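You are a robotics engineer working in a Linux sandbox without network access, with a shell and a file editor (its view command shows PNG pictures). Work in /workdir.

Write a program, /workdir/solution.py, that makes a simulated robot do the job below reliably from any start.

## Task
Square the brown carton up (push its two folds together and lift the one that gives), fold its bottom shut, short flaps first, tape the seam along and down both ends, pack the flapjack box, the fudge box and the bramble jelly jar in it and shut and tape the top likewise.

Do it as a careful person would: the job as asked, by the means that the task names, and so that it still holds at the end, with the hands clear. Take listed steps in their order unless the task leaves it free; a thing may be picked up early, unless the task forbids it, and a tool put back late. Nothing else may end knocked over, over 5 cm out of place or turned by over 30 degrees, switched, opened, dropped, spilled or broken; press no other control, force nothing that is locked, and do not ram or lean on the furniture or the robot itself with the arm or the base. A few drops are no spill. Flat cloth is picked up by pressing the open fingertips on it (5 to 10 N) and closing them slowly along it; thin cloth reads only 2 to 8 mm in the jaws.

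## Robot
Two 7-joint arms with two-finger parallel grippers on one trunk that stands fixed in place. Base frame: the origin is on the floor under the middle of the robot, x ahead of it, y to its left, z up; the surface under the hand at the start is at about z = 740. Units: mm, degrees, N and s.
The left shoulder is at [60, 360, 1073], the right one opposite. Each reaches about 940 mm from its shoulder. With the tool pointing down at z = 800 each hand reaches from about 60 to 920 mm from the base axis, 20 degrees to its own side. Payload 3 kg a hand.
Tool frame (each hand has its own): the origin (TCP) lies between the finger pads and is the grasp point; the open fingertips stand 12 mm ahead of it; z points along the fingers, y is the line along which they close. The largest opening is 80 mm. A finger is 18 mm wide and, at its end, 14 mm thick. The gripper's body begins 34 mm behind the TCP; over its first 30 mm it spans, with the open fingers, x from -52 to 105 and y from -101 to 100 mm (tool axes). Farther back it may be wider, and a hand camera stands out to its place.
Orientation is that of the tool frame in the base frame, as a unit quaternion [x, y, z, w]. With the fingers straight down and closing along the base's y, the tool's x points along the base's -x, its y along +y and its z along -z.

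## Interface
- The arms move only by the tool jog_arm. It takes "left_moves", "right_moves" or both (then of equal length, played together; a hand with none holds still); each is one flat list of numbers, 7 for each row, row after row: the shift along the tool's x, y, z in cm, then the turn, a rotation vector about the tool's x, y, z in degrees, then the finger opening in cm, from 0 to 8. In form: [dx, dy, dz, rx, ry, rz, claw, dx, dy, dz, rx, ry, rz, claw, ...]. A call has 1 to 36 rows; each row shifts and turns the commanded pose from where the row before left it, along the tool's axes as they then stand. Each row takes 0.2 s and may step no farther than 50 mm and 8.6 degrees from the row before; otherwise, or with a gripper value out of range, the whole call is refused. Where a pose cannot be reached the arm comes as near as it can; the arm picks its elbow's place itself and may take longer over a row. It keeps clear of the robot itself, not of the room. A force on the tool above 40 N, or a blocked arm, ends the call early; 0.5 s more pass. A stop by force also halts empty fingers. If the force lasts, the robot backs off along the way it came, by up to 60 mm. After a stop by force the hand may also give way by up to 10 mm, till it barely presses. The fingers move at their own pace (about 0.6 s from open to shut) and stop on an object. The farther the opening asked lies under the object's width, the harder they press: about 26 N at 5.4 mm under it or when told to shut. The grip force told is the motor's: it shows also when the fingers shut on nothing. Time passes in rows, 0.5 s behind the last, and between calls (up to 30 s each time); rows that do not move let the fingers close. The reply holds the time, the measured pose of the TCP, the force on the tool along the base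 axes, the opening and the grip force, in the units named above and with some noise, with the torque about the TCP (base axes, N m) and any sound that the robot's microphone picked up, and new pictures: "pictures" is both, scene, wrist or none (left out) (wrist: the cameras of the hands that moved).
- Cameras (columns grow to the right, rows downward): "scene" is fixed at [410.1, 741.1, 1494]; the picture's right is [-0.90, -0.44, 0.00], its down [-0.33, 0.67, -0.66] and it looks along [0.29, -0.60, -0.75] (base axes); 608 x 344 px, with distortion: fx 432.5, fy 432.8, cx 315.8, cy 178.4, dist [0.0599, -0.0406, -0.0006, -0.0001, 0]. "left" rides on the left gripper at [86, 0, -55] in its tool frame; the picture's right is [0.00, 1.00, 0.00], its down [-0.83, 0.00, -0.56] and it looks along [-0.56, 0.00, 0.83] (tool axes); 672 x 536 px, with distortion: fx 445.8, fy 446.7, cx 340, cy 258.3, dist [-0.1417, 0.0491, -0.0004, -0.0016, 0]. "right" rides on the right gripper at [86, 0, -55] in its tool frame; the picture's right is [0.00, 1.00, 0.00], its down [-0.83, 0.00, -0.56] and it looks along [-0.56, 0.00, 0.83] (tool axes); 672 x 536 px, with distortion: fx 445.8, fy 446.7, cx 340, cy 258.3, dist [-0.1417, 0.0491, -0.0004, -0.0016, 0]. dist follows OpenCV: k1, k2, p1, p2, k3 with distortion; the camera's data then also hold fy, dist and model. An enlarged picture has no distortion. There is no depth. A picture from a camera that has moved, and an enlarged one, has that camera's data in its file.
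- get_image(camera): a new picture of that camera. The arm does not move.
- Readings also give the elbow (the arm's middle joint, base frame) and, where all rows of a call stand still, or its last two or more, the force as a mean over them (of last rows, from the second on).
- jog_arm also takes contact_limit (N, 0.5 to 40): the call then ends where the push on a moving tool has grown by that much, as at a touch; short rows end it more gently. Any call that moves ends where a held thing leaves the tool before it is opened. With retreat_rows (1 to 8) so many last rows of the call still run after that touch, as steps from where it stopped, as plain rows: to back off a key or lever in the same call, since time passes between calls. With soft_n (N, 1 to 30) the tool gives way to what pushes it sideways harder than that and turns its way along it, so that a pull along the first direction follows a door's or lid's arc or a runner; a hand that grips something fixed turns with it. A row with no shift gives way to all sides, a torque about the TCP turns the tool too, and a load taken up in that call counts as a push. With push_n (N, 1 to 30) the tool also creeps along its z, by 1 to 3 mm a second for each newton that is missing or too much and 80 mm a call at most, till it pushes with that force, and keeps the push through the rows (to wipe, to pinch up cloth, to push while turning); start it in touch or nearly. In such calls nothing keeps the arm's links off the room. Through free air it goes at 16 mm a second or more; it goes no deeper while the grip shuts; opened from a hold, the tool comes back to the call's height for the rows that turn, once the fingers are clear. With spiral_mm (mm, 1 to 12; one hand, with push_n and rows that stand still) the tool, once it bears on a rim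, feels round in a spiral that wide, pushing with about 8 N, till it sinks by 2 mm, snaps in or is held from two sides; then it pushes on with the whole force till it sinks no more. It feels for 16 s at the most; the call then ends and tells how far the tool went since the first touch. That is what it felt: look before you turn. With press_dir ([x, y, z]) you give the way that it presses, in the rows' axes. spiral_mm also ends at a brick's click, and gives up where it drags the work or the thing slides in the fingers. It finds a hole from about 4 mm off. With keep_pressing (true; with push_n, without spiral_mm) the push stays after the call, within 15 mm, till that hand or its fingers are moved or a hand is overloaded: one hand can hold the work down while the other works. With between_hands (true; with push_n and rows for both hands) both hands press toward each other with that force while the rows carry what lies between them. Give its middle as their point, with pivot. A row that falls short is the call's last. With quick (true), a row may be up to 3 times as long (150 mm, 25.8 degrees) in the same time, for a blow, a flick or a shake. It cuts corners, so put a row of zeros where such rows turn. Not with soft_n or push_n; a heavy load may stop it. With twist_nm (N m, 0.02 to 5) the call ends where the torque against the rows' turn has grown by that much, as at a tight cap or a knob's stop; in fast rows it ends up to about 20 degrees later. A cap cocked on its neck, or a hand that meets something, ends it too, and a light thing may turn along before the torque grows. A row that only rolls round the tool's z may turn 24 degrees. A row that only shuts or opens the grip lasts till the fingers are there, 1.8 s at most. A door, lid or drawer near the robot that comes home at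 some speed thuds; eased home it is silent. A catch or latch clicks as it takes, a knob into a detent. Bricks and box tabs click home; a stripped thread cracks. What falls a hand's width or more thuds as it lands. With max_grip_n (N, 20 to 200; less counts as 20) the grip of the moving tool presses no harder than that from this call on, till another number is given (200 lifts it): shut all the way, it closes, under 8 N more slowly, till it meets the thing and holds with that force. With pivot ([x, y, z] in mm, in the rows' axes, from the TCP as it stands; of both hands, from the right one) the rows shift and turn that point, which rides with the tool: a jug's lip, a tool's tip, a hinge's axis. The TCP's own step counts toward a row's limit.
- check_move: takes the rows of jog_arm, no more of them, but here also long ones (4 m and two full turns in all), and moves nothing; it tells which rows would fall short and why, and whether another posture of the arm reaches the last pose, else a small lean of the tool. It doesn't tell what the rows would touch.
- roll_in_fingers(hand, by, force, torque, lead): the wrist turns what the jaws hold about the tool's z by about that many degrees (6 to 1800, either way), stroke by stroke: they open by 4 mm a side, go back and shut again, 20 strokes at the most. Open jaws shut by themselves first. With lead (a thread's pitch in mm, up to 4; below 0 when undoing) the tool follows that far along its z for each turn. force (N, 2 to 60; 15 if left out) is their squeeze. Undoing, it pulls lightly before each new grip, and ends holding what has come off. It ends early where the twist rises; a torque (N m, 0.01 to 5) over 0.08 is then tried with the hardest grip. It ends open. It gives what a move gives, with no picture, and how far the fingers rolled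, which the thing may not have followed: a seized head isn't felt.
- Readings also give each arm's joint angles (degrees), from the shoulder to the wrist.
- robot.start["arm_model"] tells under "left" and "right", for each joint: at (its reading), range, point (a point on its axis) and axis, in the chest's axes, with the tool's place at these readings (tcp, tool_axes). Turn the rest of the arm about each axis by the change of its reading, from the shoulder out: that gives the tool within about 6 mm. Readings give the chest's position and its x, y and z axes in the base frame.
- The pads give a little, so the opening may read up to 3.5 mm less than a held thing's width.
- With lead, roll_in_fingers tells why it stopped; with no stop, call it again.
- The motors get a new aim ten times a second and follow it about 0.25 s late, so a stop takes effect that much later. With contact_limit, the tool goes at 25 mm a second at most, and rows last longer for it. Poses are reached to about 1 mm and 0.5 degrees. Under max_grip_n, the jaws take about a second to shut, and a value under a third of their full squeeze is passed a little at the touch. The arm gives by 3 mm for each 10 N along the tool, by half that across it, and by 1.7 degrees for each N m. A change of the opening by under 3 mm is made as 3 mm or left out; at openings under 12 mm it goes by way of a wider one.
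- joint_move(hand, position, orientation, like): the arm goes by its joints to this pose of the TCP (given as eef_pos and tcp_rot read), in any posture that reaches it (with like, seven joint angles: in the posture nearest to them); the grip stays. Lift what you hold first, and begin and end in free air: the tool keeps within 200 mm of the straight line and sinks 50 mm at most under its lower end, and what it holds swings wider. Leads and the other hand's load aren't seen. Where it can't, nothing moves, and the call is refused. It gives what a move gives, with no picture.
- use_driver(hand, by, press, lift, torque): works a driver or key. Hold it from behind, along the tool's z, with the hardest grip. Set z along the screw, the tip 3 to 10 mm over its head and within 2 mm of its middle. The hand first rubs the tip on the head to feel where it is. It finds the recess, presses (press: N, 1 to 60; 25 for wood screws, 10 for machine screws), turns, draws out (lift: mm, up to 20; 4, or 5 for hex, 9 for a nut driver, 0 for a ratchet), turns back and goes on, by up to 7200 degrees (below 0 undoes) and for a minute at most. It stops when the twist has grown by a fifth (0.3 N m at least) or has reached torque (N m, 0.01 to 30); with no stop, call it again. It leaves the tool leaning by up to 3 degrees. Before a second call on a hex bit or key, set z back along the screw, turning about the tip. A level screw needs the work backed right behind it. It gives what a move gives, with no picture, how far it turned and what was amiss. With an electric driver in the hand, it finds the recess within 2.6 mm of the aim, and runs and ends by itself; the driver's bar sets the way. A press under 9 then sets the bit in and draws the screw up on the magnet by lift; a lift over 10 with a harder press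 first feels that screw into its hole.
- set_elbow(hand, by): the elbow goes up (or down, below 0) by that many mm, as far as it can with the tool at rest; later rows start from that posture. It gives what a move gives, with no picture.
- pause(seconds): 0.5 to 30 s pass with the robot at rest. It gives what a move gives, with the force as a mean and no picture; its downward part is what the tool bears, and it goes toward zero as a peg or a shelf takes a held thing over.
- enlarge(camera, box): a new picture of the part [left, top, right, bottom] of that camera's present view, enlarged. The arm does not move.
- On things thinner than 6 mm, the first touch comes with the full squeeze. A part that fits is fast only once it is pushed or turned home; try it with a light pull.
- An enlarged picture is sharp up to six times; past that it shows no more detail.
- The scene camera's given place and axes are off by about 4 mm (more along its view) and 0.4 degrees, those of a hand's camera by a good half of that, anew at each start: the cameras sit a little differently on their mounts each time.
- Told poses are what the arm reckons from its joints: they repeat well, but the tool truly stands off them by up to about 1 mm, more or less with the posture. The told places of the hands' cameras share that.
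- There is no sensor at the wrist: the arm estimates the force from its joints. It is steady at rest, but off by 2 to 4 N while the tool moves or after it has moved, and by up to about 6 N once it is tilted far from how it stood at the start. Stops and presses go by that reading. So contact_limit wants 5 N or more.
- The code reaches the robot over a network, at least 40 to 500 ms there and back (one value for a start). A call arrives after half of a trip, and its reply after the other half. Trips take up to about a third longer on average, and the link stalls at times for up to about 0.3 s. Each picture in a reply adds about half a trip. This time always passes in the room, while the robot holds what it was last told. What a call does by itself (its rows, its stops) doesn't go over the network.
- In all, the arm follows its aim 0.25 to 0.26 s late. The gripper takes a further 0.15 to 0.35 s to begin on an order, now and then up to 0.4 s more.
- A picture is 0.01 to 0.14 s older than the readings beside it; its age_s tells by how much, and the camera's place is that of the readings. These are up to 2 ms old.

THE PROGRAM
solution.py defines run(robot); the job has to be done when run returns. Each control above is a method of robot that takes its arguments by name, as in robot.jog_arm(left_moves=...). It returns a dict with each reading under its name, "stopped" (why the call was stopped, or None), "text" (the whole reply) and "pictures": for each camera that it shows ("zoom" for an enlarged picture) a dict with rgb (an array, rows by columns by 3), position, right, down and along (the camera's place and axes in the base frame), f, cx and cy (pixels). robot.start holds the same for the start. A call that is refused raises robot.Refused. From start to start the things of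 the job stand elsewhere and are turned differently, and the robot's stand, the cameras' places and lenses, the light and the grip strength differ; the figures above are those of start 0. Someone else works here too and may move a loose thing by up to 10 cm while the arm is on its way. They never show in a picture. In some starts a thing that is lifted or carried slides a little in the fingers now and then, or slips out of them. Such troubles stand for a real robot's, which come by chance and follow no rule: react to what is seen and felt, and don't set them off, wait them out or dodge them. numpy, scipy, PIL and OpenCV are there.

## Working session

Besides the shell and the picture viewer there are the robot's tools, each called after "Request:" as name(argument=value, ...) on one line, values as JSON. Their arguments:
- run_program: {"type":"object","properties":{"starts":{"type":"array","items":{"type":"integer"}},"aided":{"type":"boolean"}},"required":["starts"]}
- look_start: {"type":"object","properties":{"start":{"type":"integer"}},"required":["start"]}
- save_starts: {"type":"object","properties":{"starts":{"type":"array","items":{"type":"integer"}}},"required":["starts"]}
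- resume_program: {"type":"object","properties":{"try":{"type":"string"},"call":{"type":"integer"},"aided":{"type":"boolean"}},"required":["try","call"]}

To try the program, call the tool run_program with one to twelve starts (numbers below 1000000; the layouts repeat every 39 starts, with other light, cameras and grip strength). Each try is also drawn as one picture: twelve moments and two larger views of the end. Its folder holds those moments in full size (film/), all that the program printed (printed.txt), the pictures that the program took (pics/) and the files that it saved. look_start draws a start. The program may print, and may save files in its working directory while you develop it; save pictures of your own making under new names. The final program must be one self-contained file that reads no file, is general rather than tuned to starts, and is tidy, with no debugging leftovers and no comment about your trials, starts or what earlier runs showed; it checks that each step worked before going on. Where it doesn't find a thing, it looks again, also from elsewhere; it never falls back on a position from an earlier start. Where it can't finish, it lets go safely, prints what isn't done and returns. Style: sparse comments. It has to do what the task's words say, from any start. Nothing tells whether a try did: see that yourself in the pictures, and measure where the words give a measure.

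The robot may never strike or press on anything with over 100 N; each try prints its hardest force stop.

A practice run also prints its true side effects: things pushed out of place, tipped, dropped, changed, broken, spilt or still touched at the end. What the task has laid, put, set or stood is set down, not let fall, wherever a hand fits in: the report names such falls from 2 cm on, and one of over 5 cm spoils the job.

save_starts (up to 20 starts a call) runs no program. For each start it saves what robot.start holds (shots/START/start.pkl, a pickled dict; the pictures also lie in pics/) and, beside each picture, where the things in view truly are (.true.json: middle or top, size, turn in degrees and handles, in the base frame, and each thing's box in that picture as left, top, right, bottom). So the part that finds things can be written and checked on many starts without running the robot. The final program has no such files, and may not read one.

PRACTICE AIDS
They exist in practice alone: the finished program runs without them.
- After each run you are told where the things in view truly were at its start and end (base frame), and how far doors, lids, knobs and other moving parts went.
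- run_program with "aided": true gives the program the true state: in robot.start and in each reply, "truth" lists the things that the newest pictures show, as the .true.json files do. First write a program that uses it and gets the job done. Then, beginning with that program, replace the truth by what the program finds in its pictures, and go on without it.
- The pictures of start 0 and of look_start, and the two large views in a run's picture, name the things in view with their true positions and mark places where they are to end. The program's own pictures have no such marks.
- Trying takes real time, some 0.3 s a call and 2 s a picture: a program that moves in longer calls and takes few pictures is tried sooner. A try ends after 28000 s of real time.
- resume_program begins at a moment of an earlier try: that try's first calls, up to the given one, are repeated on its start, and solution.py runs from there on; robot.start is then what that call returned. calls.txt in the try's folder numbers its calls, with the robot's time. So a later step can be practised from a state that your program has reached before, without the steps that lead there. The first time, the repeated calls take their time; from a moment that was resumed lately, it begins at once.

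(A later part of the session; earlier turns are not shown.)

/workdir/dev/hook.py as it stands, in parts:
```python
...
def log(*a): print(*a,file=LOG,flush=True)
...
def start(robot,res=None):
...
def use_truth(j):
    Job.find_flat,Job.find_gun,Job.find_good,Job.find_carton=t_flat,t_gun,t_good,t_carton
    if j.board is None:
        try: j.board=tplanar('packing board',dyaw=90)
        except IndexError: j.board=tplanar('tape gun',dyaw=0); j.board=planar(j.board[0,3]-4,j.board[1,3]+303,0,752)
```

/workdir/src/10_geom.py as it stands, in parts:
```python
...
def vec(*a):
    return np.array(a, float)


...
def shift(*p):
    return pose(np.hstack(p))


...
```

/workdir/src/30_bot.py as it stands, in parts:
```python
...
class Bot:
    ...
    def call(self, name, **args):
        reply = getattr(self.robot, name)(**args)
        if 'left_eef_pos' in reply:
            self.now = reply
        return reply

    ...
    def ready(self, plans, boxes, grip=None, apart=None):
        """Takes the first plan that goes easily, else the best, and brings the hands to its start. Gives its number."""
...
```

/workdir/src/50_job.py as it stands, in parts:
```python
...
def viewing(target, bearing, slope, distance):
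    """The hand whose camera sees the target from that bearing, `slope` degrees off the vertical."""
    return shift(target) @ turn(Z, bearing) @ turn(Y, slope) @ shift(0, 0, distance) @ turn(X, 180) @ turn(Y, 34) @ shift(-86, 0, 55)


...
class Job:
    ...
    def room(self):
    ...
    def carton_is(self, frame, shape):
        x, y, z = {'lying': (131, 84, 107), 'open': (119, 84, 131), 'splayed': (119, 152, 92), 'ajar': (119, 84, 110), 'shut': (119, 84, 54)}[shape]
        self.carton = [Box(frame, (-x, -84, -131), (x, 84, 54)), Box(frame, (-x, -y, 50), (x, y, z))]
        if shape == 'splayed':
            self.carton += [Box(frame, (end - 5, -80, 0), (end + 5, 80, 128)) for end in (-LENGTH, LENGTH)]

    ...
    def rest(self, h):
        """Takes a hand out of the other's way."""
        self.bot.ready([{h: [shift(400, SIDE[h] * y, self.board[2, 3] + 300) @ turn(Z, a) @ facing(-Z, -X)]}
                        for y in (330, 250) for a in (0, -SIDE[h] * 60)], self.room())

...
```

```bash
cd /workdir && cat src/50_job.py
```

```text
# The carton: inner half length and half width, half heights of the walls, flap length, card thickness.
LENGTH, WIDTH, LONG_WALL, SHORT_WALL, FLAP, CARD = 115, 80, 50.5, 47, 80, 3.5
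FLAPJACK, FUDGE, JAR = 'flapjack box', 'fudge box', 'bramble jelly jar'
GOODS = {FLAPJACK: (115, 50, 40), FUDGE: (85, 48, 36), JAR: (52, 52, 63)}
# Fingers down, camera to the hand's own side.
OUTWARD = {h: facing(-Z, SIDE[h] * Y) for h in HANDS}
# From the fingertips' edge on the side away from the camera to the TCP.
FROM_EDGE = shift(9, 0, -12)
OPEN_TIPS, SHUT_TIPS = [(-9, 0, 12), (9, 0, 12)], corners((-9, -14, 12), (9, 14, 12))


# The tape gun: its roller from its middle, and the hand from the roller.
ROLLER, ROLLER_RADIUS = shift(141.5, -50.5, 0), 12
GRIP = shift(-186, 33.5, 5) @ turn(Y, 196)
GUN_BALLS = [(*apply(inv(ROLLER @ GRIP), (x, y, 0)), r) for x, y, r in ((35, 10, 58), (133, -45, 30), (95, -30, 35), (-135, -17, 20))]


def leaning(h, angle):
    """Fingers down and inward, the wrist leaning to the hand's own side."""
    return turn(X, -SIDE[h] * angle) @ OUTWARD[h]


def viewing(target, bearing, slope, distance):
    """The hand whose camera sees the target from that bearing, `slope` degrees off the vertical."""
    return shift(target) @ turn(Z, bearing) @ turn(Y, slope) @ shift(0, 0, distance) @ turn(X, 180) @ turn(Y, 34) @ shift(-86, 0, 55)


def touching(R, tips, point, normal):
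    """The pose turned like R whose tips lie round the point, the nearest of them on the plane."""
    tips = apply(R, tips)
    middle = tips.mean(0)
    return shift(point - middle - normal * ((tips - middle) @ normal).min()) @ R


def on_flap(frame, h, angle, r, gap, R, tips=OPEN_TIPS, half=WIDTH, wall=LONG_WALL, inside=False):
    """The hand with its tips on the flap of its own side, r from the crease."""
    along, normal = vec(0, -SIDE[h] * sin(angle), cos(angle)), vec(0, SIDE[h] * cos(angle), sin(angle))
    point = vec(0, SIDE[h] * half, wall) + r * along + (-gap if inside else gap + CARD) * normal
    return frame @ touching(R, tips, point, -normal if inside else normal)


class Job:
    def __init__(self, robot):
        self.bot = Bot(robot)
        self.board = self.station = self.gun = None
        self.goods, self.carton = {}, []

    def room(self):
        B = self.board
        boxes = [Box(B, (-335, -2000, -800), (2000, -450, 2000)), Box(B, (-2000, -2000, -800), (2000, -620, 2000)),
                 Box(B, (-200, -450, -800), (900, 460, 0)), Box(B, (-1500, 470, -800), (20, 2000, 28)),
                 Box(B, (-440, 590, 0), (-120, 920, 180)), Box(B, (480, -500, 0), (900, 500, 850)),
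                 Box(B @ shift(215, 0, -12) @ turn(Y, -58), (0, -60, -200), (310, 400, 0)),
                 Box(B, (-170, 220, 0), (170, 460, 50)),
                 Box(np.eye(4), (-185, -485, 0), (215, 485, 745)), Box(np.eye(4), (-180, -30, 0), (-118, 30, 2000))]
        return boxes + self.carton + ([] if self.bot.arm['right'].loaded else [Box(B, (-160, -380, 0), (160, -230, 45))])

    def carton_is(self, frame, shape):
        x, y, z = {'lying': (131, 84, 107), 'open': (119, 84, 131), 'splayed': (119, 152, 92), 'ajar': (119, 84, 110), 'shut': (119, 84, 54)}[shape]
        self.carton = [Box(frame, (-x, -84, -131), (x, 84, 54)), Box(frame, (-x, -y, 50), (x, y, z))]
        if shape == 'splayed':
            self.carton += [Box(frame, (end - 5, -80, 0), (end + 5, 80, 128)) for end in (-LENGTH, LENGTH)]

    def both(self, make, *values):
        return {h: [make(h, *np.atleast_1d(v)) for v in values] for h in HANDS}

    def rest(self, h):
        """Takes a hand out of the other's way."""
        self.bot.ready([{h: [shift(400, SIDE[h] * y, self.board[2, 3] + 300) @ turn(Z, a) @ facing(-Z, -X)]}
                        for y in (330, 250) for a in (0, -SIDE[h] * 60)], self.room())

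    def square_up(self, flat, goal):
        """flat, goal: on the board under the crease between the two walls that lie below."""
        bot = self.bot

        def fold(h, angle, squeeze, lift=0):
            frame = blend(flat, goal, np.interp(angle, [6, 70], [0, 1])) @ shift(0, 0, lift)
            if h == 'right':
                lean = np.interp(angle, [33, 86], [0, 36])
                y = -2 * WIDTH - CARD * sin(angle) + squeeze
                return frame @ shift(0, y, 2 + 18 * sin(lean)) @ leaning(h, lean) @ FROM_EDGE
            # The near finger pushes the fold; the far one steps on to the upper wall and takes over.
            tilt = np.interp(angle, [54, 68, 78, 86, 110], [0, 15, 15, 7.5, 0])
            depth = np.interp(angle, [54, 64, 78, 86, 110, 132], [5, 9, 9, 12, 3, 2])
            yaw = np.interp(angle, [68, 78], [0, -20])
            y, z = 2 * LENGTH * cos(angle) + CARD * sin(min(angle, 90)), 2 * CARD + 2 * LENGTH * sin(angle)
            return frame @ shift(-30, y - squeeze, z - depth) @ turn(Z, yaw) @ turn(Y, -tilt) @ OUTWARD[h] @ shift(9, 30, -12)

        steps = [(0, 10), (6, 10), (13, 6), (28, 3), (42, 2), (54, 2), (61, 1), (68, 1), (73, 1), (78, 1), (86, 0)]
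        plan = self.both(fold, (0, -9, 150), (0, -9, 20), (0, -9), *steps)
        over = [fold('left', a, 0) for a in (93, 101, 110, 118, 125, 132)]
        away = [fold('right', 86, -15, 10), fold('right', 86, -120, 230)]
        bot.ready([{'left': plan['left'] + over, 'right': plan['right'] + away}], self.room(), dict.fromkeys(HANDS, 60))
        bot.move({h: p[1:3] for h, p in plan.items()}, dict.fromkeys(HANDS, 60), step=25)
        bot.tare()
        bot.move({h: p[3:5] for h, p in plan.items()}, step=5)
        self.note('lift')
        bot.move({h: p[5:-1] for h, p in plan.items()}, step=12, swing=4)
        self.note('swung')
        bot.move({h: p[-1:] for h, p in plan.items()}, step=12, swing=4)
        self.note('open')
        bot.go('right', *away, step=30)
        self.note('alone')
        for k in (0, 3):
            bot.go('left', *over[k:k + 3], step=12)
            self.note('over')
        bot.wait(14)
        bot.go('left', *over[-2::-1], fold('left', 90, -2, 12), fold('left', 88, -30, 30), fold('left', 88, -130, 60), step=20)
        self.note('rest')

    def turn_plan(self, here, there, start, shut, pitch, lean=77):
        """Level fingers squeeze the long walls and tip the carton away by 90 degrees, from the tilt `start`."""
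        hull = corners((-LENGTH - CARD, 0, -LONG_WALL - (CARD if shut else FLAP)), (LENGTH + CARD, 0, LONG_WALL + FLAP))
        x, z = (-30, 60) if start % 180 else (-60, 30)

        def hold(h, t, lift, gap, up=0):
            height = lift - apply(turn(Y, start + 90 * t), hull)[:, 2].min()
            return (blend(here, there, t) @ shift(0, 0, height + up) @ turn(Y, 90 * t) @ shift(x, SIDE[h] * (WIDTH + CARD + gap), z)
                    @ turn(Y, pitch) @ leaning(h, lean) @ turn(Z, 180) @ shift(-9, 0, -12))

        turning = [(t, 8, -6) for t in np.linspace(0, 1, 10)]
        return self.both(hold, (0, 0, 50, 150), (0, 0, 22), (0, 0, -6), *turning, (1, 0, -6), (1, 0, 8), (1, 0, 30, 25), (1, 0, 50, 170))

    def quarter_turn(self, here, there, start, shut):
        bot = self.bot
        plans = [self.turn_plan(here, there, start, shut, pitch) for pitch in (-65, -80, -45)]
        plan = plans[bot.ready(plans, self.room(), dict.fromkeys(HANDS, 40))]
        bot.move({h: p[1:2] for h, p in plan.items()}, dict.fromkeys(HANDS, 40), step=30)
        bot.tare()
        bot.move({h: p[2:3] for h, p in plan.items()}, step=8)
        self.note('squeezed')
        bot.move({h: p[3:-4] for h, p in plan.items()}, step=20, swing=5)
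        self.note('turned')
        bot.move({h: p[-4:-2] for h, p in plan.items()}, step=5)
        self.note('down')
        bot.move({h: p[-2:] for h, p in plan.items()}, step=35)

    def spread_long_flaps(self, frame):
        bot = self.bot

        def press(h, angle, gap=0, lift=0):
            return shift(0, 0, lift) @ on_flap(frame, h, -angle, 58, gap, leaning(h, 18), inside=True)

        plan = self.both(press, (0, 14, 110), (0, 14), *range(0, 106, 15))
        bot.ready([plan], self.room(), dict.fromkeys(HANDS, 60))
        bot.move({h: p[1:2] for h, p in plan.items()}, dict.fromkeys(HANDS, 60), step=25)
        bot.move({h: p[2:] for h, p in plan.items()}, step=12)
        bot.wait(3)
        bot.move(self.both(press, 80, 60, 40, (30, 10, 90)), step=25)
        self.note('spread')

    def short_plan(self, frame, *steps):
        def press(h, angle, gap=0, lift=0):
            R = turn(Z, -76) @ leaning(h, 22) @ turn(Z, 180)
            r = np.interp(angle, [0, 45, 90, 120], [64, 52, 42, 48])
            return shift(0, 0, lift) @ on_flap(frame @ turn(Z, 90), h, angle, r, gap, R, SHUT_TIPS, LENGTH, SHORT_WALL)

        return self.both(press, *steps)

    def fold_short_flaps(self, frame):
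        """Each flap is bent past shut and held, so that it stays low."""
        bot = self.bot
        plan = self.short_plan(frame, (0, 18, 60), (0, 18), *np.linspace(0, 120, 11))
        bot.ready([plan], self.room(), dict.fromkeys(HANDS, 0))
        bot.move({h: p[1:2] for h, p in plan.items()}, step=20)
        bot.move({h: p[2:] for h, p in plan.items()}, step=12)
        self.note('short')
        bot.wait(4)
        bot.move(self.short_plan(frame, 100, 80, 60, 30, (0, 18, 60)), step=25)
        self.note('rest')

    def long_plan(self, frame, *steps):
        def press(h, angle, gap=0, lift=0):
            lean = np.interp(angle, [-20, 0, 30, 60], [-8, 0, 28, 42])
            if angle > 0:
                return shift(0, 0, lift) @ on_flap(frame, h, angle, np.interp(angle, [30, 90], [68, 54]), gap, leaning(h, lean))
            # A push under a splayed flap would lift the carton, so the fingers' sides take its edge.
            edge = vec(0, SIDE[h] * (WIDTH + gap - FLAP * sin(angle) + CARD * cos(angle)), LONG_WALL + FLAP * cos(angle) + lift)
            return frame @ shift(edge) @ leaning(h, lean) @ shift(9, 0, np.interp(angle, [-70, 0], [1, 9]))

        return self.both(press, *steps)

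    def fold_long_flaps(self, frame):
        """The left fingers keep the short flaps down till the first long flap is over them."""
        bot = self.bot
        plan = self.long_plan(frame, (-75, 22, 110), (-75, 22), *range(-75, 76, 15), 95)
        pins = [frame @ shift(0, 60, SHORT_WALL + CARD + 12 + z) @ OUTWARD['left'] for z in (110, 50, -21)]
        bot.ready([{'left': pins, 'right': plan['right']}], self.room(), {'left': 80, 'right': 60})
        bot.go('left', *pins[1:], grip=80, step=15)
        self.note('pinned')
        for h in HANDS[::-1]:
            if h == 'left':
                bot.go(h, pins[1], pins[0])
                bot.ready([{h: plan[h]}], self.room(), {h: 60})
            bot.go(h, *plan[h][1:3], grip=60, step=30)
            bot.go(h, *plan[h][3:], step=12)
            self.note('long')
        bot.wait(3)
        bot.move(self.long_plan(frame, 75, 60, 45, (30, 8), (30, 70, 70)), step=25)
        self.note('rest')

    def take_gun(self):
        bot = self.bot
        grip = self.gun @ ROLLER @ GRIP
        path = [shift(0, 0, z) @ grip for z in (200, 40, 0)]
        bot.ready([{'right': path}], self.room(), {'right': 45})
        bot.go('right', *path[1:], grip=45, step=25)
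        bot.go('right', grip, grip=0)
        bot.wait(1)
        bot.go('right', path[1], shift(0, 0, 260) @ grip, step=25)
        bot.arm['right'].carry(GUN_BALLS)
        self.note('gun %.1f %.1f' % (bot.width('right'), bot.now['right_grasp_force']))

    def return_gun(self):
        bot = self.bot
        grip = self.gun @ ROLLER @ GRIP
        path = [shift(0, 0, z) @ grip for z in (260, 25, 0)]
        bot.ready([{'right': path}], self.room())
        bot.go('right', path[1])
        bot.go('right', path[2], step=8)
        bot.go('right', grip, grip=45)
        bot.wait(.5)
        bot.arm['right'].carry([])
        bot.go('right', path[1], path[0])
        self.note('gun back')

    def tape_plan(self, frame):
        """The legs of the gun's way: the roller's place in the carton's frame, and the gun's tilt."""
        end, top = LENGTH + CARD + ROLLER_RADIUS, LONG_WALL + CARD + ROLLER_RADIUS
        legs = {'come': [(end + 30, 150, -20), (end + 14, 0, -48)],
                'press': [(end - 7, -4, -48)],
                'rise': [(end - 7, 46, -48)],
                'over': [(end, 57, -42), (end + 1, top + 4, -28), (end - 15, top + 4, -5), (end - 16, top - 5, -3), (45, top - 5, 3)],
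                'along': [(0, top - 5, 10), (30 - end, top - 5, 20), (14 - end, top - 5, 28), (-4 - end, top - 3, 50), (-5 - end, 45, 74)],
                'in': [(6 - end, 45, 74)],
                'down': [(6 - end, -4, 74)],
                'cut': [(4 - end, -4, 55), (2 - end, -4, 39)],
                'leave': [(-20 - end, 0, 39), (-35 - end, 130, 30)]}
        return {name: [frame @ shift(x, 0, z) @ turn(Y, -tilt) @ facing(-Y, -Z) @ GRIP for x, z, tilt in leg] for name, leg in legs.items()}

    def tape(self, frame):
        """The strip starts on the far wall and ends on the near one. The left hand keeps the carton down."""
        bot, legs = self.bot, self.tape_plan(frame)

        def astride(z, y=0):
            return frame @ shift(-65, y, LONG_WALL + CARD + z) @ turn(Y, -25) @ facing(-Z, -X) @ shift(-9, 0, -12)

        def beside(z, y=58):
            return frame @ shift(-10, y, LONG_WALL + CARD + z) @ leaning('left', 40) @ shift(-9, 0, -12)

        hold = [astride(z) for z in (130, 60, -6)]
        step = [astride(45), astride(60, 110), beside(45, 110), beside(15), beside(-6)]
        bot.ready([{'left': hold + step}], self.room(), {'left': 80})
        bot.go('left', hold[1], grip=80)
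        bot.go('left', hold[2], step=10)
        self.note('held')
        self.carton_is(frame, 'shut')
        bot.ready([{'right': sum(legs.values(), [])}], self.room(), apart=6)
        bot.go('right', legs['come'][1], step=30)
        bot.tare()
        for name, pace in (('press', 5), ('rise', 8), ('over', 8)):
            bot.go('right', *legs[name], step=pace, swing=5)
            self.note(name)
        bot.go('left', *step[:-1], grip=70, step=30)
        bot.go('left', step[-1], step=8)
        for name, pace in (('along', 10), ('in', 4), ('down', 8), ('cut', 8)):
            bot.go('right', *legs[name], step=pace, swing=5)
            self.note(name)
        bot.go('right', *legs['leave'], step=25)
        bot.go('left', beside(15), beside(130, 110))
        self.note('taped')

    def carry(self, name, grips, places):
        """Takes a good by the first grip that serves and lets it go at one of the places."""
        bot, high = self.bot, self.board[2, 3] + 260
        plans = [{h: [raised(T, high - 60), shift(0, 0, 50) @ T, T, raised(T, high)]} for h in HANDS for T in grips]
        (h, path), = plans[bot.ready(plans, self.room(), dict.fromkeys(HANDS, 80))].items()
        self.rest(OTHER[h])
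        bot.go(h, *path[1:3], grip=80, step=25)
        bot.go(h, path[2], grip=0)
        bot.wait(1)
        bot.go(h, path[1], path[3], step=25)
        self.note('%s %.1f' % (name, bot.width(h)))
        width = bot.width(h)
        plans = [{h: [raised(p[0], high)] + p} for p in places]
        path = plans[bot.ready(plans, self.room())][h]
        bot.go(h, *path[1:-1], step=25)
        bot.go(h, path[-1], step=8)
        self.note('down')
        bot.go(h, path[-1], grip=width + 14)
        bot.wait(.5)
        bot.go(h, *path[-2::-1], step=25)
        self.note('packed')

    def pack(self, frame, name):
        """The boxes go one on the other in the middle, the only place where the hand fits in; the jar stands beside them."""
        good, height = self.find_good(name), GOODS[name][2]
        if name == JAR:
            hold = shift(0, 0, height / 2 - 5) @ facing(-Z, -X)
            places = [[raised(frame @ shift(x, 0, 0) @ hold, frame[2, 3] + z) for x, z in ((53, 50), (57, 22))]]
            return self.carry(name, [shift(good[:3, 3]) @ turn(Z, a) @ hold for a in (0, -45, 45, -90, 90)], places)
        level = -LONG_WALL + (GOODS[FLAPJACK][2] if name == FUDGE else 0)
        hold = shift(0, 0, height / 2 - 6) @ turn(Y, -20) @ facing(-Z, X)
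        places = [[frame @ shift(x, 5 * side, level + height / 2 + z) @ turn(Z, 90 * side) @ hold for x, z in ((0, 25), (-6, 2))]
                  for side in (1, -1)]
        self.carry(name, [good @ turn(Z, a) @ hold for a in (180, 0)], places)

    def pack_all(self, frame, names=GOODS):
        for name in names:
            for attempt in range(3):
                try:
                    self.pack(frame, name)
                    break
                except Dropped:
                    self.bot.go('left', shift(0, 0, 120) @ self.bot.aim['left'], grip=80)

    def close(self, frame):
        self.fold_short_flaps(frame)
        self.fold_long_flaps(frame)
        self.carton_is(frame, 'ajar')
        self.gun = self.find_gun()
        self.take_gun()
        self.tape(self.find_carton(frame))
        self.return_gun()

    def open_up(self, height):
        frame = self.find_carton(self.station @ shift(0, 0, height))
        self.carton_is(frame, 'open')
        self.spread_long_flaps(frame)
        self.carton_is(frame, 'splayed')
        return self.find_carton(frame)

    def choose_station(self):
        """The carton's place on the board: where both the turning and the taping go most easily."""
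        arm, best = self.bot.arm, (0, None)
        for v, u, yaw in itertools.product((-30, -58, 0), (10, -20, 40), (-18, -24, -12, -30)):
            station = self.board @ planar(v, u, yaw)
            arm['right'].carry(GUN_BALLS)
            score = min(arm['right'].ease(sum(self.tape_plan(station @ shift(0, 0, z)).values(), []), self.room()) for z in (54, 130))
            arm['right'].carry([])
            for h, path in self.turn_plan(station, station, 180, True, -65).items():
                if score > best[0]:
                    score = min(score, arm[h].ease(path, self.room()))
            if score > best[0]:
                best = score, station
                self.bot.note('station', v, u, yaw, '%.2f' % score)
            if score > .7:
                break
        if best[1] is None:
            raise Trouble('there is no place on the board where both arms can work')
        self.station = best[1]

    def do(self):
        self.choose_station()
        flat = self.find_flat()
        lying = raised(shift(self.station[:3, 3]) @ turn(Z, yaw_of(self.board)), self.board[2, 3])
        self.square_up(flat, lying @ shift(0, WIDTH - 10, 0))
        self.turn_over(90, False, lying)
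        self.close(self.open_up(LONG_WALL + FLAP))
        self.turn_over(180, True, self.station)
        self.turn_over(270, True, self.station)
        frame = self.open_up(LONG_WALL + CARD)
        self.pack_all(frame)
        self.close(self.find_carton(frame))

    def turn_over(self, start, shut, expected):
        here = self.find_carton(expected)
        self.carton_is(here @ shift(0, 0, LONG_WALL + FLAP), 'lying' if start % 180 else 'shut')
        self.quarter_turn(here, self.station, start, shut)

    def note(self, tag):
        pass
```

```bash
cd /workdir && cat dev/hook.py dev/e.py dev/dry.py dev/cam.py dev/lg.sh dev/build.sh dev/sv.py; ls runs | tail -5; ls runs/044_start30
```

```text
# ---------------------------------------------------------------- dev hooks
import os, pickle, time, re
np.set_printoptions(precision=1, suppress=True, linewidth=200)
LOG=open('log.txt','w'); os.makedirs('st',exist_ok=True)
def log(*a): print(*a,file=LOG,flush=True)
def ii(v): return '('+','.join('%d'%round(float(a)) for a in v)+')'
DRY='tmp/dry' in os.getcwd()
TR={}; DEV={'n':0,'job':None,'t0':time.time()}
def take(r):
    t=r.get('truth')
    if t:
        for a in (t['things'] if isinstance(t,dict) else t): TR[a['name'].replace('brown carton ','')]=a
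_call=Bot.call
def call(self,name,**kw):
    save(); DEV['n']+=1
    r=_call(self,name,**kw); take(r)
    std=('time','eef_pos','tcp_rot','contact_force','wrist_torque','gripper_width','grasp_force','joint angles','elbow','chest','text','pictures','truth','stopped','arm_model','joints allow','so far','mean force')
    extra={k:v for k,v in r.items() if not any(t in k for t in std)}
    if r.get('stopped') or extra: log('  !',DEV['n'],name,(r.get('stopped') or '')[:110],str(extra)[:300])
    return r
Bot.call=call
def save():
    j=DEV['job']
    if j: pickle.dump((DEV['n'],j.bot.aim,j.bot.opening,j.bot.bias,TR,{k:v for k,v in j.__dict__.items() if k not in('bot','eyes','carton')}),open('st/%d.pkl'%DEV['n'],'wb'))
def start(robot,res=None):
    j=Job(robot)
    if res:
        DEV['n'],j.bot.aim,j.bot.opening,j.bot.bias,T,d=pickle.load(open('/workdir/runs/%s/st/%d.pkl'%res,'rb')); TR.update(T); j.__dict__.update(d)
    else:
        import glob,json
        m=re.search(r'start(\d+)',os.getcwd())
        if m:
            DEV['start']=int(m.group(1))
            for f in glob.glob('/workdir/shots/%d/pics/*.true.json'%(DEV['start']%39)): take({'truth':json.load(open(f))})
    take(robot.start); DEV['job']=j
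    return j
def tplanar(name,z=752,dyaw=0):
    t=[v for k,v in TR.items() if k.endswith(name)][0]; return planar(*t['centre'][:2],t['yaw']+dyaw,z)
def tcarton():
    f=vec(*TR['brown carton']['centre'])
    for a,b in (('front top flap','front bottom flap'),('back top flap','back bottom flap')):
        if a in TR and b in TR: pass
    return f
def note(self,tag):
    b=self.bot; c=TR.get('brown carton',{}); Bi=inv(self.board)
    s=' '.join('%s e%s F%s'%(h[0],ii(b.measured(h)[:3,3]-b.aim[h][:3,3]),ii(b.force(h))) for h in HANDS)
    w=' '.join('%s%s'%(n[:2],ii(apply(Bi,TR[n]['centre']))) for n in ('brown carton','back wall') if n in TR)
    log(DEV['n'],'%.0fs'%b.now['time'],tag,s,'|',w,c.get('yaw'),c.get('tilt'),' '.join(''.join(w[0] for w in n.split())+'=%.0f'%t['now'] for n,t in sorted(TR.items()) if 'now' in t and abs(t['now'])>1 and n!='back wall'))
Job.note=note
Bot.note=lambda self,*a: log('   ',*a)
def run(robot):
    try: experiment(robot)
    except Exception:
        import traceback; log(*[l for l in traceback.format_exc().splitlines() if 'File' in l or l[0]!=' '][-4:])
    save(); log('end call',DEV['n'],'real %.0f s'%(time.time()-DEV['t0']))
def tlying():
    f,bk=vec(*TR['brown carton']['centre']),vec(*TR['back wall']['centre'])
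    d=vec(*TR['front top flap']['centre'])-TR['front bottom flap']['centre']
    return planar(*(f+bk)[:2]/2,np.degrees(np.arctan2(d[1],d[0])),752)
def tflaps(j): log('    ',{k:ii(apply(inv(j.board),v['centre'])) for k,v in TR.items() if 'flap' in k and 'front' in k})
# truth in place of vision
def t_flat(j): return tplanar('brown carton',dyaw=90)@shift(0,-115,0)
def t_gun(j):
    try: return tplanar('tape gun',z=781)
    except IndexError: return raised(j.board@planar(4,-303,3),781)
def t_good(j,name): t=TR[name]; return planar(*t['centre'][:2],t['yaw'],t['centre'][2])
def t_carton(j,exp):
    if DRY: return exp
    f,bk=vec(*TR['brown carton']['centre']),vec(*TR['back wall']['centre'])
    if 'left wall' in TR and 'right wall' in TR and abs(TR['left wall']['centre'][2]-TR['right wall']['centre'][2])<20:
        d=vec(*TR['left wall']['centre'])-TR['right wall']['centre']; a=np.degrees(np.arctan2(d[1],d[0]))
    else: d=f-bk; a=np.degrees(np.arctan2(d[1],d[0]))+90
    T=planar(*(f+bk)[:2]/2,yaw_of(exp)+wrap(a-yaw_of(exp),180),exp[2,3]); log('    carton off',ii(apply(inv(exp),T[:3,3])),'%.1f'%yaw_of(inv(exp)@T))
    if np.linalg.norm((T-exp)[:2,3])>25: raise Trouble('carton moved')
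    return T
def use_truth(j):
    Job.find_flat,Job.find_gun,Job.find_good,Job.find_carton=t_flat,t_gun,t_good,t_carton
    if j.board is None:
        try: j.board=tplanar('packing board',dyaw=90)
        except IndexError: j.board=tplanar('tape gun',dyaw=0); j.board=planar(j.board[0,3]-4,j.board[1,3]+303,0,752)
def experiment(robot):
    j=start(robot); use_truth(j); j.do()
"""dry run: a fake robot that only follows kinematically"""
import sys,pickle,json,glob,os,numpy as np
_d='/workdir/tmp/dry%s'%(sys.argv[1] if len(sys.argv)>1 else ''); os.makedirs(_d,exist_ok=True); os.chdir(_d)
exec(open('/workdir/solution.py').read())
class Fake:
    class Refused(Exception): pass
    def __init__(s,n):
        s.start=pickle.load(open(f'/workdir/shots/{n}/start.pkl','rb'))
        s.start['truth']=[t for f in glob.glob(f'/workdir/shots/{n}/pics/*.true.json') for t in json.load(open(f))['things']]
        s.q={h:vec(*s.start[h+'_joint angles']) for h in HANDS}; s.arm={h:Arm(h,vec(60,360*SIDE[h],1073)) for h in HANDS}
        s.T={h:pose(s.start[h+'_eef_pos'],Rotation.from_quat(s.start[h+'_tcp_rot']).as_matrix()) for h in HANDS}; s.t=0; s.w={h:80 for h in HANDS}; s.gap=1e3
    def reply(s):
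        r={'stopped':None,'time':s.t,'pictures':{}}
        for h in HANDS:
            r[h+'_eef_pos']=s.T[h][:3,3]; r[h+'_tcp_rot']=Rotation.from_matrix(s.T[h][:3,:3]).as_quat(); r[h+'_joint angles']=s.q[h]
            r[h+'_contact_force']=[0,0,0]; r[h+'_gripper_width']=s.w[h]; r[h+'_grasp_force']=0
        return r
    def jog_arm(s,left_moves=None,right_moves=None,**kw):
        M={h:np.reshape(m,(-1,7)) for h,m in zip(HANDS,(left_moves,right_moves)) if m}; gap=1e3; bad=0
        for i in range(len(next(iter(M.values())))):
            for h,m in M.items():
                assert np.linalg.norm(m[i,:3])<=5 and np.linalg.norm(m[i,3:6])<=8.6
                s.T[h]=s.T[h]@pose(m[i,:3]*10,Rotation.from_rotvec(np.radians(m[i,3:6])).as_matrix()); s.w[h]=m[i,6]*10
                q,e=s.arm[h].solve(s.q[h],s.T[h]); s.q[h]=q[0]; bad=max(bad,e[0],-slack(q)[0])
            s.t+=.2
            P=[s.arm[h].balls(s.q[h])[0][:-3] for h in HANDS]
            G=np.linalg.norm(P[0][:,None,:3]-P[1][None,:,:3],axis=-1)-P[0][:,None,3]-P[1][None,:,3]
            if G.min()<gap: gap=G.min(); who=np.unravel_index(G.argmin(),G.shape)
        if gap<15 or bad>1: log('  ?? call',DEV['n'],'arm gap %.0f bad %.0f'%(gap,bad),ii(who))
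        s.t+=.7; return s.reply()
    def joint_move(s,hand,position,orientation,like):
        s.T[hand]=pose(position,Rotation.from_quat(orientation).as_matrix()); s.q[hand]=vec(*like); s.t+=2.5; return s.reply()
    def pause(s,seconds): s.t+=seconds; return s.reply()
    def get_image(s,camera): return s.reply()
HB=np.array([(0,0,-130,48),(0,0,-165,46),(0,-62,-128,26),(0,90,-115,15),(88,0,-64,20),(50,0,-82,8),(-41,0,-62,18)]+[(0,y,z,21) for y in(-81,-40,0,40,81) for z in(-54,-88)],float)
if __name__=='__main__':
    run(Fake(int(sys.argv[1]))); print(open('log.txt').read())
import json,numpy as np,cv2
from PIL import Image
np.set_printoptions(precision=1, suppress=True, linewidth=200)
def load(f):
    f=f.replace('.png','')
    c=json.load(open(f+'.json')); c['rgb']=np.array(Image.open(f+'.png').convert('RGB'))
    for k in ('position','right','down','along'): c[k]=np.array(c[k],float)
    return c
def KD(c):
    K=np.array([[c['f'],0,c['cx']],[0,c.get('fy',c['f']),c['cy']],[0,0,1.]])
    return K,np.array(c.get('dist',[0,0,0,0,0]),float)
def ray(c,uv):
    K,D=KD(c)
    n=cv2.undistortPointsIter(np.array(uv,float).reshape(-1,1,2),K,D,None,None,(3,30,1e-6)).reshape(-1,2) if hasattr(cv2,'undistortPointsIter') else cv2.undistortPoints(np.array(uv,float).reshape(-1,1,2),K,D).reshape(-1,2)
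    return n[:,:1]*c['right']+n[:,1:]*c['down']+c['along']
def onz(c,uv,z):
    d=ray(c,uv); return c['position']+d*((z-c['position'][2])/d[:,2:])
def proj(c,P):
    K,D=KD(c); d=np.asarray(P,float)-c['position']; z=d@c['along']
    x=d@c['right']/z; y=d@c['down']/z; r2=x*x+y*y
    k=1+D[0]*r2+D[1]*r2**2+D[4]*r2**3
    xd=x*k+2*D[2]*x*y+D[3]*(r2+2*x*x); yd=y*k+D[2]*(r2+2*y*y)+2*D[3]*x*y
    return np.stack([K[0,0]*xd+K[0,2],K[1,1]*yd+K[1,2]],-1)
def tri(obs):
    A=np.zeros((3,3));b=np.zeros(3)
    for c,uv in obs:
        d=ray(c,uv)[0]; d/=np.linalg.norm(d); M=np.eye(3)-np.outer(d,d); A+=M; b+=M@c['position']
    return np.linalg.solve(A,b)
def rect(c,o,ex,ey,xr,yr,s=3,grid=10):
    """picture on the plane o+a*ex+b*ey; a to the right, b upward"""
    a=np.arange(xr[0],xr[1],1/s); b=np.arange(yr[1],yr[0],-1/s)
    P=np.array(o,float)+a[None,:,None]*np.array(ex,float)+b[:,None,None]*np.array(ey,float)
    uv=proj(c,P).astype(np.float32)
    im=cv2.remap(c['rgb'],uv[...,0],uv[...,1],cv2.INTER_CUBIC)
    if grid:
        ov=im.copy()
        for g in range(int(np.ceil(xr[0]/grid))*grid,int(xr[1]),grid):
            u=int((g-xr[0])*s); cv2.line(ov,(u,0),(u,im.shape[0]),(255,255,0) if g%(5*grid)==0 else (255,255,255),1)
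        for g in range(int(np.ceil(yr[0]/grid))*grid,int(yr[1]),grid):
            v=int((yr[1]-g)*s); cv2.line(ov,(0,v),(im.shape[1],v),(255,255,0) if g%(5*grid)==0 else (255,255,255),1)
        im=cv2.addWeighted(im,.75,ov,.25,0)
        for g in range(int(np.ceil(xr[0]/grid))*grid,int(xr[1]),grid):
            if g%(5*grid)==0: cv2.putText(im,str(g),(int((g-xr[0])*s),12),0,.4,(255,255,0),1)
        for g in range(int(np.ceil(yr[0]/grid))*grid,int(yr[1]),grid):
            if g%(5*grid)==0: cv2.putText(im,str(g),(0,int((yr[1]-g)*s)),0,.4,(255,255,0),1)
    return im
# lg.sh RUN_DIR FROM_CALL TO_CALL: the log without the planner's lines
awk -v a=$2 -v b=${3:-9999} '/^[0-9]+ /{n=$1} /^  ! /{n=$2} n>=a&&n<=b' runs/$1/log.txt | grep -v "ready\|station" | sed 's/ ba([^)]*)//; s/ e(/(/g; s/ F(/F(/g' | cut -c1-${4:-170}
cd /workdir; cat src/*.py dev/hook.py dev/e.py > solution.py; python3 -m py_compile solution.py
import sys; sys.argv=sys.argv[:1]+sys.argv[1:]
src=open('/workdir/dev/dry.py').read().replace("if __name__=='__main__':","if 0:"); exec(src)
def job(n):
    TR.clear(); r=Fake(n); j=Job(r); take(r.start)
    try: j.board=tplanar('packing board',dyaw=90)
    except Exception: j.board=None
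    return j
def best(j,plan,boxes):
    out=[]
    for h in plan:
        arm=j.bot.arm[h]; Q=arm.postures(plan[h][0])
        out.append(round(float(arm.follow(Q,plan[h],boxes)[0].max()),2) if len(Q) else -9)
    return out
def why(j,plan,boxes,top=1):
    tr={}
    for h,path in plan.items():
        arm=j.bot.arm[h]; Q=arm.postures(path[0])
        if not len(Q): print(h,'no posture'); continue
        s,track=arm.follow(Q,path,boxes)
        for i in np.argsort(-s)[:top][::-1]:
            q=track[i]; tr[h]=arm.balls(q)
            print(h,'score %.2f'%s[i],q[0].round(),q[-1].round()); print('   clear',ii(arm.clearance(q,boxes,len(BALLS))),'slack',ii(slack(q)),'q4',ii(q[:,3]))
    if len(tr)==2:
        n=min(len(t) for t in tr.values()); print('   gap',ii(gap_between(tr['left'][:n],tr['right'][:n])))
    return tr
043_start13
043_start30
044_start1
044_start13
044_start30
calls.txt
film
film.png
log.txt
pics
printed.txt
solution.py
st
```

```bash
cd /workdir && sh dev/lg.sh 044_start30 150 180 200; echo; sh dev/lg.sh 044_start1 140 190 200; grep -n "viewing" -r runs/039*/solution.py | tail -5
```

```text
150 435s rest l(0,0,0)F(0,0,-2) r(0,0,0)F(1,0,-1) | br(-11,90,52) -17.0 90 bbf=90 btf=46 fbf=90 ftf=43 lbf=90 ltf=88 lw=88
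155 447s gun 21.8 26.5 l(0,-1,0)F(-1,1,-1) r(0,0,-1)F(0,-2,-7) | br(-11,90,52) -17.0 90 bbf=90 btf=46 fbf=90 ftf=43 lbf=90 ltf=88 lw=88
    carton off (0,0,0) 0.3
158 455s held l(0,0,5)F(0,2,9) r(0,0,0)F(0,0,-6) | br(-11,90,52) -17.0 90 bbf=90 btf=86 fbf=90 ftf=86 lbf=90 ltf=90 lw=88
  ! 161 jog_arm  {'heard': 'rip'}
161 463s press l(0,0,5)F(-1,0,0) r(2,-2,2)F(8,-1,-1) | br(-12,90,52) -17.0 90 bbf=90 btf=87 fbf=90 ftf=87 lbf=90 ltf=90 lw=88
  ! 162 jog_arm  {'heard': 'snap, rip'}
162 466s rise l(-1,0,5)F(-1,0,0) r(1,-2,0)F(5,-2,-1) | br(-12,90,52) -17.0 90 bbf=90 btf=87 fbf=90 ftf=87 lbf=90 ltf=90 lw=88
  ! 163 jog_arm  {'heard': 'rip, rip'}
164 474s over l(-1,0,3)F(0,-1,-6) r(-1,0,2)F(1,1,6) | br(-12,90,52) -17.0 90 bbf=90 btf=90 fbf=90 ftf=90 lbf=90 ltf=90 lw=88
  ! 167 jog_arm  {'heard': 'rip, rip, rip, rip'}
168 491s along l(0,0,3)F(-2,-1,-3) r(0,-1,0)F(2,-1,-1) | br(-12,89,52) -17.0 90 bbf=90 btf=90 fbf=90 ftf=90 lbf=90 ltf=90 lw=88
  ! 169 jog_arm  {'heard': 'rip'}
169 492s in l(1,0,3)F(0,-1,-5) r(-3,0,0)F(-6,1,0) | br(-10,89,52) -17.0 90 bbf=90 btf=90 fbf=90 ftf=90 lbf=90 ltf=90 lw=88
  ! 170 jog_arm  {'heard': 'rip, snap, rip'}
170 494s down l(1,0,3)F(1,-2,-5) r(-3,0,0)F(-4,0,1) | br(-10,89,52) -17.0 90 bbf=90 btf=90 fbf=90 ftf=90 lbf=90 ltf=90 lw=88
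  ! 171 jog_arm  {'heard': 'snap'}
171 498s cut l(1,0,3)F(-1,-1,-4) r(0,-1,0)F(-2,0,-1) | br(-10,89,52) -17.0 90 bbf=90 btf=90 fbf=90 ftf=90 lbf=90 ltf=90 lw=88
173 502s taped l(-1,0,1)F(0,-1,-9) r(0,-1,0)F(1,-1,-3) | br(-10,89,52) -17.0 90 bbf=90 btf=90 fbf=90 ftf=90 lbf=90 ltf=90 lw=88
179 516s gun back l(-1,0,1)F(-1,-2,-10) r(0,0,0)F(3,0,2) | br(-10,89,52) -17.0 90 bbf=90 btf=90 fbf=90 ftf=90 lbf=90 ltf=90 lw=88
end call 179 real 921 s

141 401s long l(1,0,2)F(0,-2,6) r(0,1,3)F(3,2,4) | br(-7,91,52) -18.0 90 bbf=90 btf=88 fbf=90 ftf=-59 lbf=90 ltf=104 lw=88
145 410s long l(-1,-2,3)F(1,-5,6) r(0,0,2)F(1,1,4) | br(-8,91,52) -18.0 90 bbf=90 btf=88 fbf=90 ftf=87 lbf=90 ltf=90 lw=88
147 417s rest l(0,0,1)F(1,-3,-3) r(0,-1,0)F(2,-2,-2) | br(-8,91,52) -18.0 90 bbf=90 btf=46 fbf=90 ftf=43 lbf=90 ltf=88 lw=88
152 428s gun 22.0 25.1 l(1,0,1)F(0,-3,0) r(0,0,0)F(1,0,-5) | br(-8,91,52) -18.0 90 bbf=90 btf=46 fbf=90 ftf=42 lbf=90 ltf=88 lw=88
    carton off (-1,0,0) 0.0
155 434s held l(0,0,5)F(-1,1,12) r(0,0,0)F(0,-2,-5) | br(-8,91,52) -18.0 90 bbf=90 btf=87 fbf=90 ftf=87 lbf=90 ltf=90 lw=88
  ! 158 jog_arm  {'heard': 'rip'}
158 443s press l(0,0,4)F(-1,1,1) r(2,-2,1)F(8,-2,2) | br(-8,91,52) -18.0 90 bbf=90 btf=88 fbf=90 ftf=88 lbf=90 ltf=90 lw=88
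  ! 159 jog_arm  {'heard': 'snap, rip'}
159 445s rise l(0,0,4)F(-2,2,1) r(1,-1,1)F(6,-2,1) | br(-8,91,52) -18.0 90 bbf=90 btf=88 fbf=90 ftf=88 lbf=90 ltf=90 lw=88
  ! 160 jog_arm  {'heard': 'rip, rip'}
161 454s over l(0,0,3)F(0,-1,-5) r(-1,1,2)F(1,1,8) | br(-8,91,52) -18.0 90 bbf=90 btf=90 fbf=90 ftf=90 lbf=90 ltf=90 lw=88
  ! 164 jog_arm  {'heard': 'rip, rip, rip, rip'}
165 470s along l(0,0,3)F(-1,1,-4) r(-1,-1,0)F(1,-1,3) | br(-8,91,52) -18.0 90 bbf=90 btf=90 fbf=90 ftf=90 lbf=90 ltf=90 lw=88
  ! 166 jog_arm  {'heard': 'rip'}
166 471s in l(1,0,3)F(1,0,-4) r(-3,0,0)F(-4,0,3) | br(-7,91,52) -18.0 90 bbf=90 btf=90 fbf=90 ftf=90 lbf=90 ltf=90 lw=88
  ! 167 jog_arm  {'heard': 'rip, snap, rip'}
167 473s down l(1,0,3)F(2,0,-4) r(-3,1,-1)F(-6,1,2) | br(-7,91,52) -18.0 90 bbf=90 btf=90 fbf=90 ftf=90 lbf=90 ltf=90 lw=88
168 477s cut l(1,0,3)F(0,0,-4) r(0,0,0)F(-1,0,1) | br(-7,91,52) -18.0 90 bbf=90 btf=90 fbf=90 ftf=90 lbf=90 ltf=90 lw=88
  ! 169 jog_arm  {'heard': 'snap'}
170 481s taped l(0,0,1)F(-1,-1,-11) r(0,0,0)F(0,-1,0) | br(-7,91,52) -18.0 90 bbf=90 btf=90 fbf=90 ftf=90 lbf=90 ltf=90 lw=88
176 493s gun back l(0,0,1)F(0,0,-11) r(-1,0,1)F(1,-2,4) | br(-7,91,52) -18.0 90 bbf=90 btf=90 fbf=90 ftf=90 lbf=90 ltf=90 lw=88
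end call 176 real 868 s
354:def viewing(target, bearing, slope, distance):
660:    b.ready([{'left':[frame@viewing(vec(-118,0,30),165,55,240)]}],j.room())
```

```bash
cd /workdir && sh dev/lg.sh 044_start30 44 70 200; sh dev/lg.sh 044_start1 44 70 200; cat > dev/e.py <<'E'
def experiment(robot):
    j=start(robot,('044_start30',179)); use_truth(j); b=j.bot
    frame=j.find_carton(j.station@shift(0,0,54))
    j.carton_is(frame,'shut')
    for tgt,be,sl in ((vec(-118,0,10),165,55),(vec(118,0,10),62,45),(vec(0,0,54),120,20)):
        try:
            b.ready([{'left':[frame@viewing(tgt,be,sl,240)]}],j.room())
            b.call('get_image',camera='left')
        except Trouble as e: log(e)
    j.rest('left'); b.call('get_image',camera='scene')
E
sh dev/build.sh
```

```text
46 161s gun 21.8 27.1 l(1,0,0)F(1,0,-1) r(0,0,0)F(2,-1,-6) | br(4,85,131) 161.0 90 bbf=47 fbf=44 lbf=88 lw=88
    carton off (6,1,0) -1.9
49 168s held l(1,1,5)F(0,0,10) r(0,0,0)F(2,1,-5) | br(4,85,131) 161.0 90 bbf=90 fbf=90 ftf=1 lbf=90 lw=88
52 177s press l(1,2,5)F(0,1,0) r(2,-3,2)F(8,-2,2) | br(4,86,131) 161.0 90 bbf=90 fbf=90 ftf=1 lbf=90 lw=88
  ! 53 jog_arm  {'heard': 'rip'}
53 179s rise l(1,2,5)F(-1,1,0) r(1,-2,0)F(5,-1,0) | br(3,86,131) 161.0 90 bbf=90 fbf=90 ftf=1 lbf=90 lw=88
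  ! 54 jog_arm  {'heard': 'rip, rip'}
55 187s over l(1,1,5)F(1,-1,-1) r(0,0,4)F(5,1,9) | br(4,85,131) 161.0 90 bbf=90 fbf=90 ftf=1 lbf=90 lw=88
  ! 58 jog_arm  {'heard': 'rip, rip, rip, rip'}
59 204s along l(1,0,5)F(0,0,-3) r(-1,-1,0)F(2,1,1) | br(4,86,131) 161.0 90 bbf=90 fbf=90 ftf=1 lbf=90 lw=88
  ! 60 jog_arm  {'heard': 'rip'}
60 206s in l(2,0,5)F(5,-1,-4) r(-4,0,0)F(-6,4,0) | br(6,86,131) 161.0 90 bbf=90 fbf=90 ftf=1 lbf=90 lw=88
  ! 61 jog_arm  {'heard': 'rip'}
61 208s down l(2,0,5)F(6,-2,-3) r(-3,0,0)F(-6,3,0) | br(6,86,131) 162.0 90 bbf=90 fbf=90 ftf=1 lbf=90 lw=88
  ! 62 jog_arm  {'heard': 'snap'}
62 211s cut l(2,0,5)F(4,-1,-3) r(0,-1,0)F(-3,2,-2) | br(6,86,131) 162.0 90 bbf=90 fbf=90 ftf=1 lbf=90 lw=88
  ! 63 jog_arm  {'the left forearm leant on something, up to 17 N': ''}
64 215s taped l(0,1,1)F(1,-2,-13) r(0,-1,0)F(1,0,1) | br(5,87,131) 162.0 90 bbf=90 fbf=90 ftf=1 lbf=90 lw=88
70 228s gun back l(0,0,1)F(1,-1,-12) r(0,-1,0)F(4,1,2) | br(5,87,131) 162.0 90 bbf=90 fbf=90 ftf=1 lbf=90 lw=88
    carton off (6,2,0) -2.3
46 159s gun 22.0 24.8 l(1,0,1)F(3,-1,-4) r(0,0,0)F(0,0,-3) | br(1,85,131) 161.0 90 bbf=47 fbf=44 ftf=1 lbf=88 lw=88
    carton off (5,0,0) -1.9
49 166s held l(1,1,6)F(-1,1,13) r(0,0,0)F(1,-1,-4) | br(1,85,131) 161.0 90 bbf=90 btf=1 fbf=90 ftf=1 lbf=90 lw=88
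52 174s press l(0,1,5)F(-3,1,1) r(2,-2,1)F(6,-1,1) | br(1,85,131) 161.0 90 bbf=90 btf=1 fbf=90 ftf=1 lbf=90 lw=88
  ! 53 jog_arm  {'heard': 'rip'}
53 176s rise l(0,1,5)F(-3,1,1) r(1,-2,0)F(4,0,0) | br(1,85,131) 161.0 90 bbf=90 btf=1 fbf=90 ftf=1 lbf=90 lw=88
  ! 54 jog_arm  {'heard': 'rip, rip'}
55 185s over l(0,1,5)F(-1,0,0) r(0,0,5)F(1,0,12) | br(1,85,131) 161.0 90 bbf=90 btf=1 fbf=90 lbf=90 lw=88
  ! 58 jog_arm  {'heard': 'rip, rip, rip, rip'}
59 201s along l(1,0,5)F(0,1,-1) r(0,-1,-1)F(2,0,2) | br(1,85,131) 161.0 90 bbf=90 btf=1 fbf=90 lbf=90 lw=88
  ! 60 jog_arm  {'heard': 'rip'}
60 203s in l(2,0,5)F(4,0,-1) r(-3,1,0)F(-6,4,3) | br(2,85,131) 162.0 90 bbf=90 fbf=90 ftf=1 lbf=90 lw=88
  ! 61 jog_arm  {'heard': 'rip'}
61 205s down l(2,0,5)F(4,0,-1) r(-3,1,0)F(-4,2,2) | br(3,85,131) 162.0 90 bbf=90 fbf=90 ftf=1 lbf=90 lw=88
62 208s cut l(2,0,5)F(2,0,0) r(1,-1,0)F(0,1,3) | br(2,85,131) 162.0 90 bbf=90 fbf=90 lbf=90 lw=88
  ! 63 jog_arm  {'heard': 'snap'}
64 212s taped l(0,0,1)F(1,0,-12) r(0,-1,1)F(0,2,3) | br(1,85,131) 162.0 90 bbf=90 fbf=90 lbf=90 lw=88
70 224s gun back l(-1,0,1)F(1,0,-10) r(-1,0,1)F(1,0,4) | br(1,85,131) 162.0 90 bbf=90 fbf=90 lbf=90 lw=88
    carton off (3,-1,0) -2.4
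```

Request:
resume_program(try="044_start30", call=179, aided=true)

```text
start 30: the program ran to its end; ended at 529 s after 8 calls; force stops 0; side effects: none; picture: runs/045_start30/film.png
truly, at the start (base frame, mm): brown carton middle [632.0, 126.0, 754.0], turned -90.0 degrees; flapjack box middle [642.0, 387.0, 772.0], turned 146.0 degrees; brown carton inside top [587.0, 126.0, 835.0], turned -90.0 degrees; fudge box middle [484.0, 296.0, 770.0], turned 45.0 degrees; bramble jelly jar middle [773.0, 326.0, 783.0], turned 125.0 degrees; brown carton back wall middle [632.0, -34.0, 763.0], turned to 178.0 degrees (shut 90.0, open 0.0); brown carton back bottom flap middle [541.0, -34.0, 763.0], turned to 0.0 degrees (shut 90.0, open 0.0); brown carton back top flap middle [723.0, -34.0, 763.0], turned to 0.0 degrees (shut 90.0, open 0.0); packing board middle [632.0, 26.0, 746.0], turned -90.0 degrees; brown carton front bottom flap middle [541.0, 126.0, 754.0], turned to 0.0 degrees (shut 90.0, open 0.0); brown carton left wall middle [632.0, 161.0, 760.0], turned to 2.0 degrees (shut 90.0, open 0.0); brown carton front top flap middle [723.0, 126.0, 754.0], turned to 0.0 degrees (shut 90.0, open 0.0); brown carton left bottom flap middle [545.0, 161.0, 760.0], turned to 0.0 degrees (shut 90.0, open 0.0); brown carton left top flap middle [719.0, 161.0, 760.0], turned to 0.0 degrees (shut 90.0, open 0.0); blue tape gun middle [636.0, -277.0, 781.0], turned 5.0 degrees; apple middle [398.0, 754.0, 827.0], turned -160.0 degrees
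truly, at the end (base frame, mm): brown carton middle [622.0, 115.0, 804.0], turned -17.0 degrees; blue tape gun middle [638.0, -281.0, 781.0], turned 5.0 degrees; brown carton back top flap middle [592.0, -4.0, 855.0], turned to 89.9 degrees (shut 90.0, open 0.0); brown carton back wall middle [580.0, -43.0, 804.0], turned to 92.1 degrees (shut 90.0, open 0.0); brown carton left top flap middle [529.0, 59.0, 851.0], turned to 89.7 degrees (shut 90.0, open 0.0); brown carton left wall middle [489.0, 70.0, 804.0], turned to 87.9 degrees (shut 90.0, open 0.0); brown carton right top flap middle [674.0, 13.0, 851.0], turned to 89.7 degrees (shut 90.0, open 0.0); brown carton front top flap middle [610.0, 76.0, 855.0], turned to 90.0 degrees (shut 90.0, open 0.0); brown carton right wall middle [713.0, 2.0, 804.0], turned to 87.9 degrees (shut 90.0, open 0.0); brown carton back bottom flap middle [592.0, -4.0, 754.0], turned to 90.0 degrees (shut 90.0, open 0.0); packing board middle [632.0, 26.0, 746.0], turned -90.0 degrees
truly, parts that move: brown carton back wall turns from 90 (shut) to 0 (open) degrees: 178 at the start, 46.6 to 178 on the way, 92.1 at the end; brown carton back bottom flap turns from 90 (shut) to 0 (open) degrees: 0 at the start, -105.8 to 90.4 on the way, 90 at the end; brown carton back top flap turns from 90 (shut) to 0 (open) degrees: 0 at the start, -103.9 to 90 on the way, 89.9 at the end; brown carton front bottom flap turns from 90 (shut) to 0 (open) degrees: 0 at the start, -105.7 to 90.3 on the way, 90 at the end; brown carton left wall turns from 90 (shut) to 0 (open) degrees: 2 at the start, 2 to 133.4 on the way, 87.9 at the end; brown carton front top flap turns from 90 (shut) to 0 (open) degrees: 0 at the start, -103.7 to 90 on the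 way, 90 at the end; brown carton left bottom flap turns from 90 (shut) to 0 (open) degrees: 0 at the start, 0 to 110.3 on the way, 89.7 at the end; brown carton left top flap turns from 90 (shut) to 0 (open) degrees: 0 at the start, 0 to 109.6 on the way, 89.7 at the end
```

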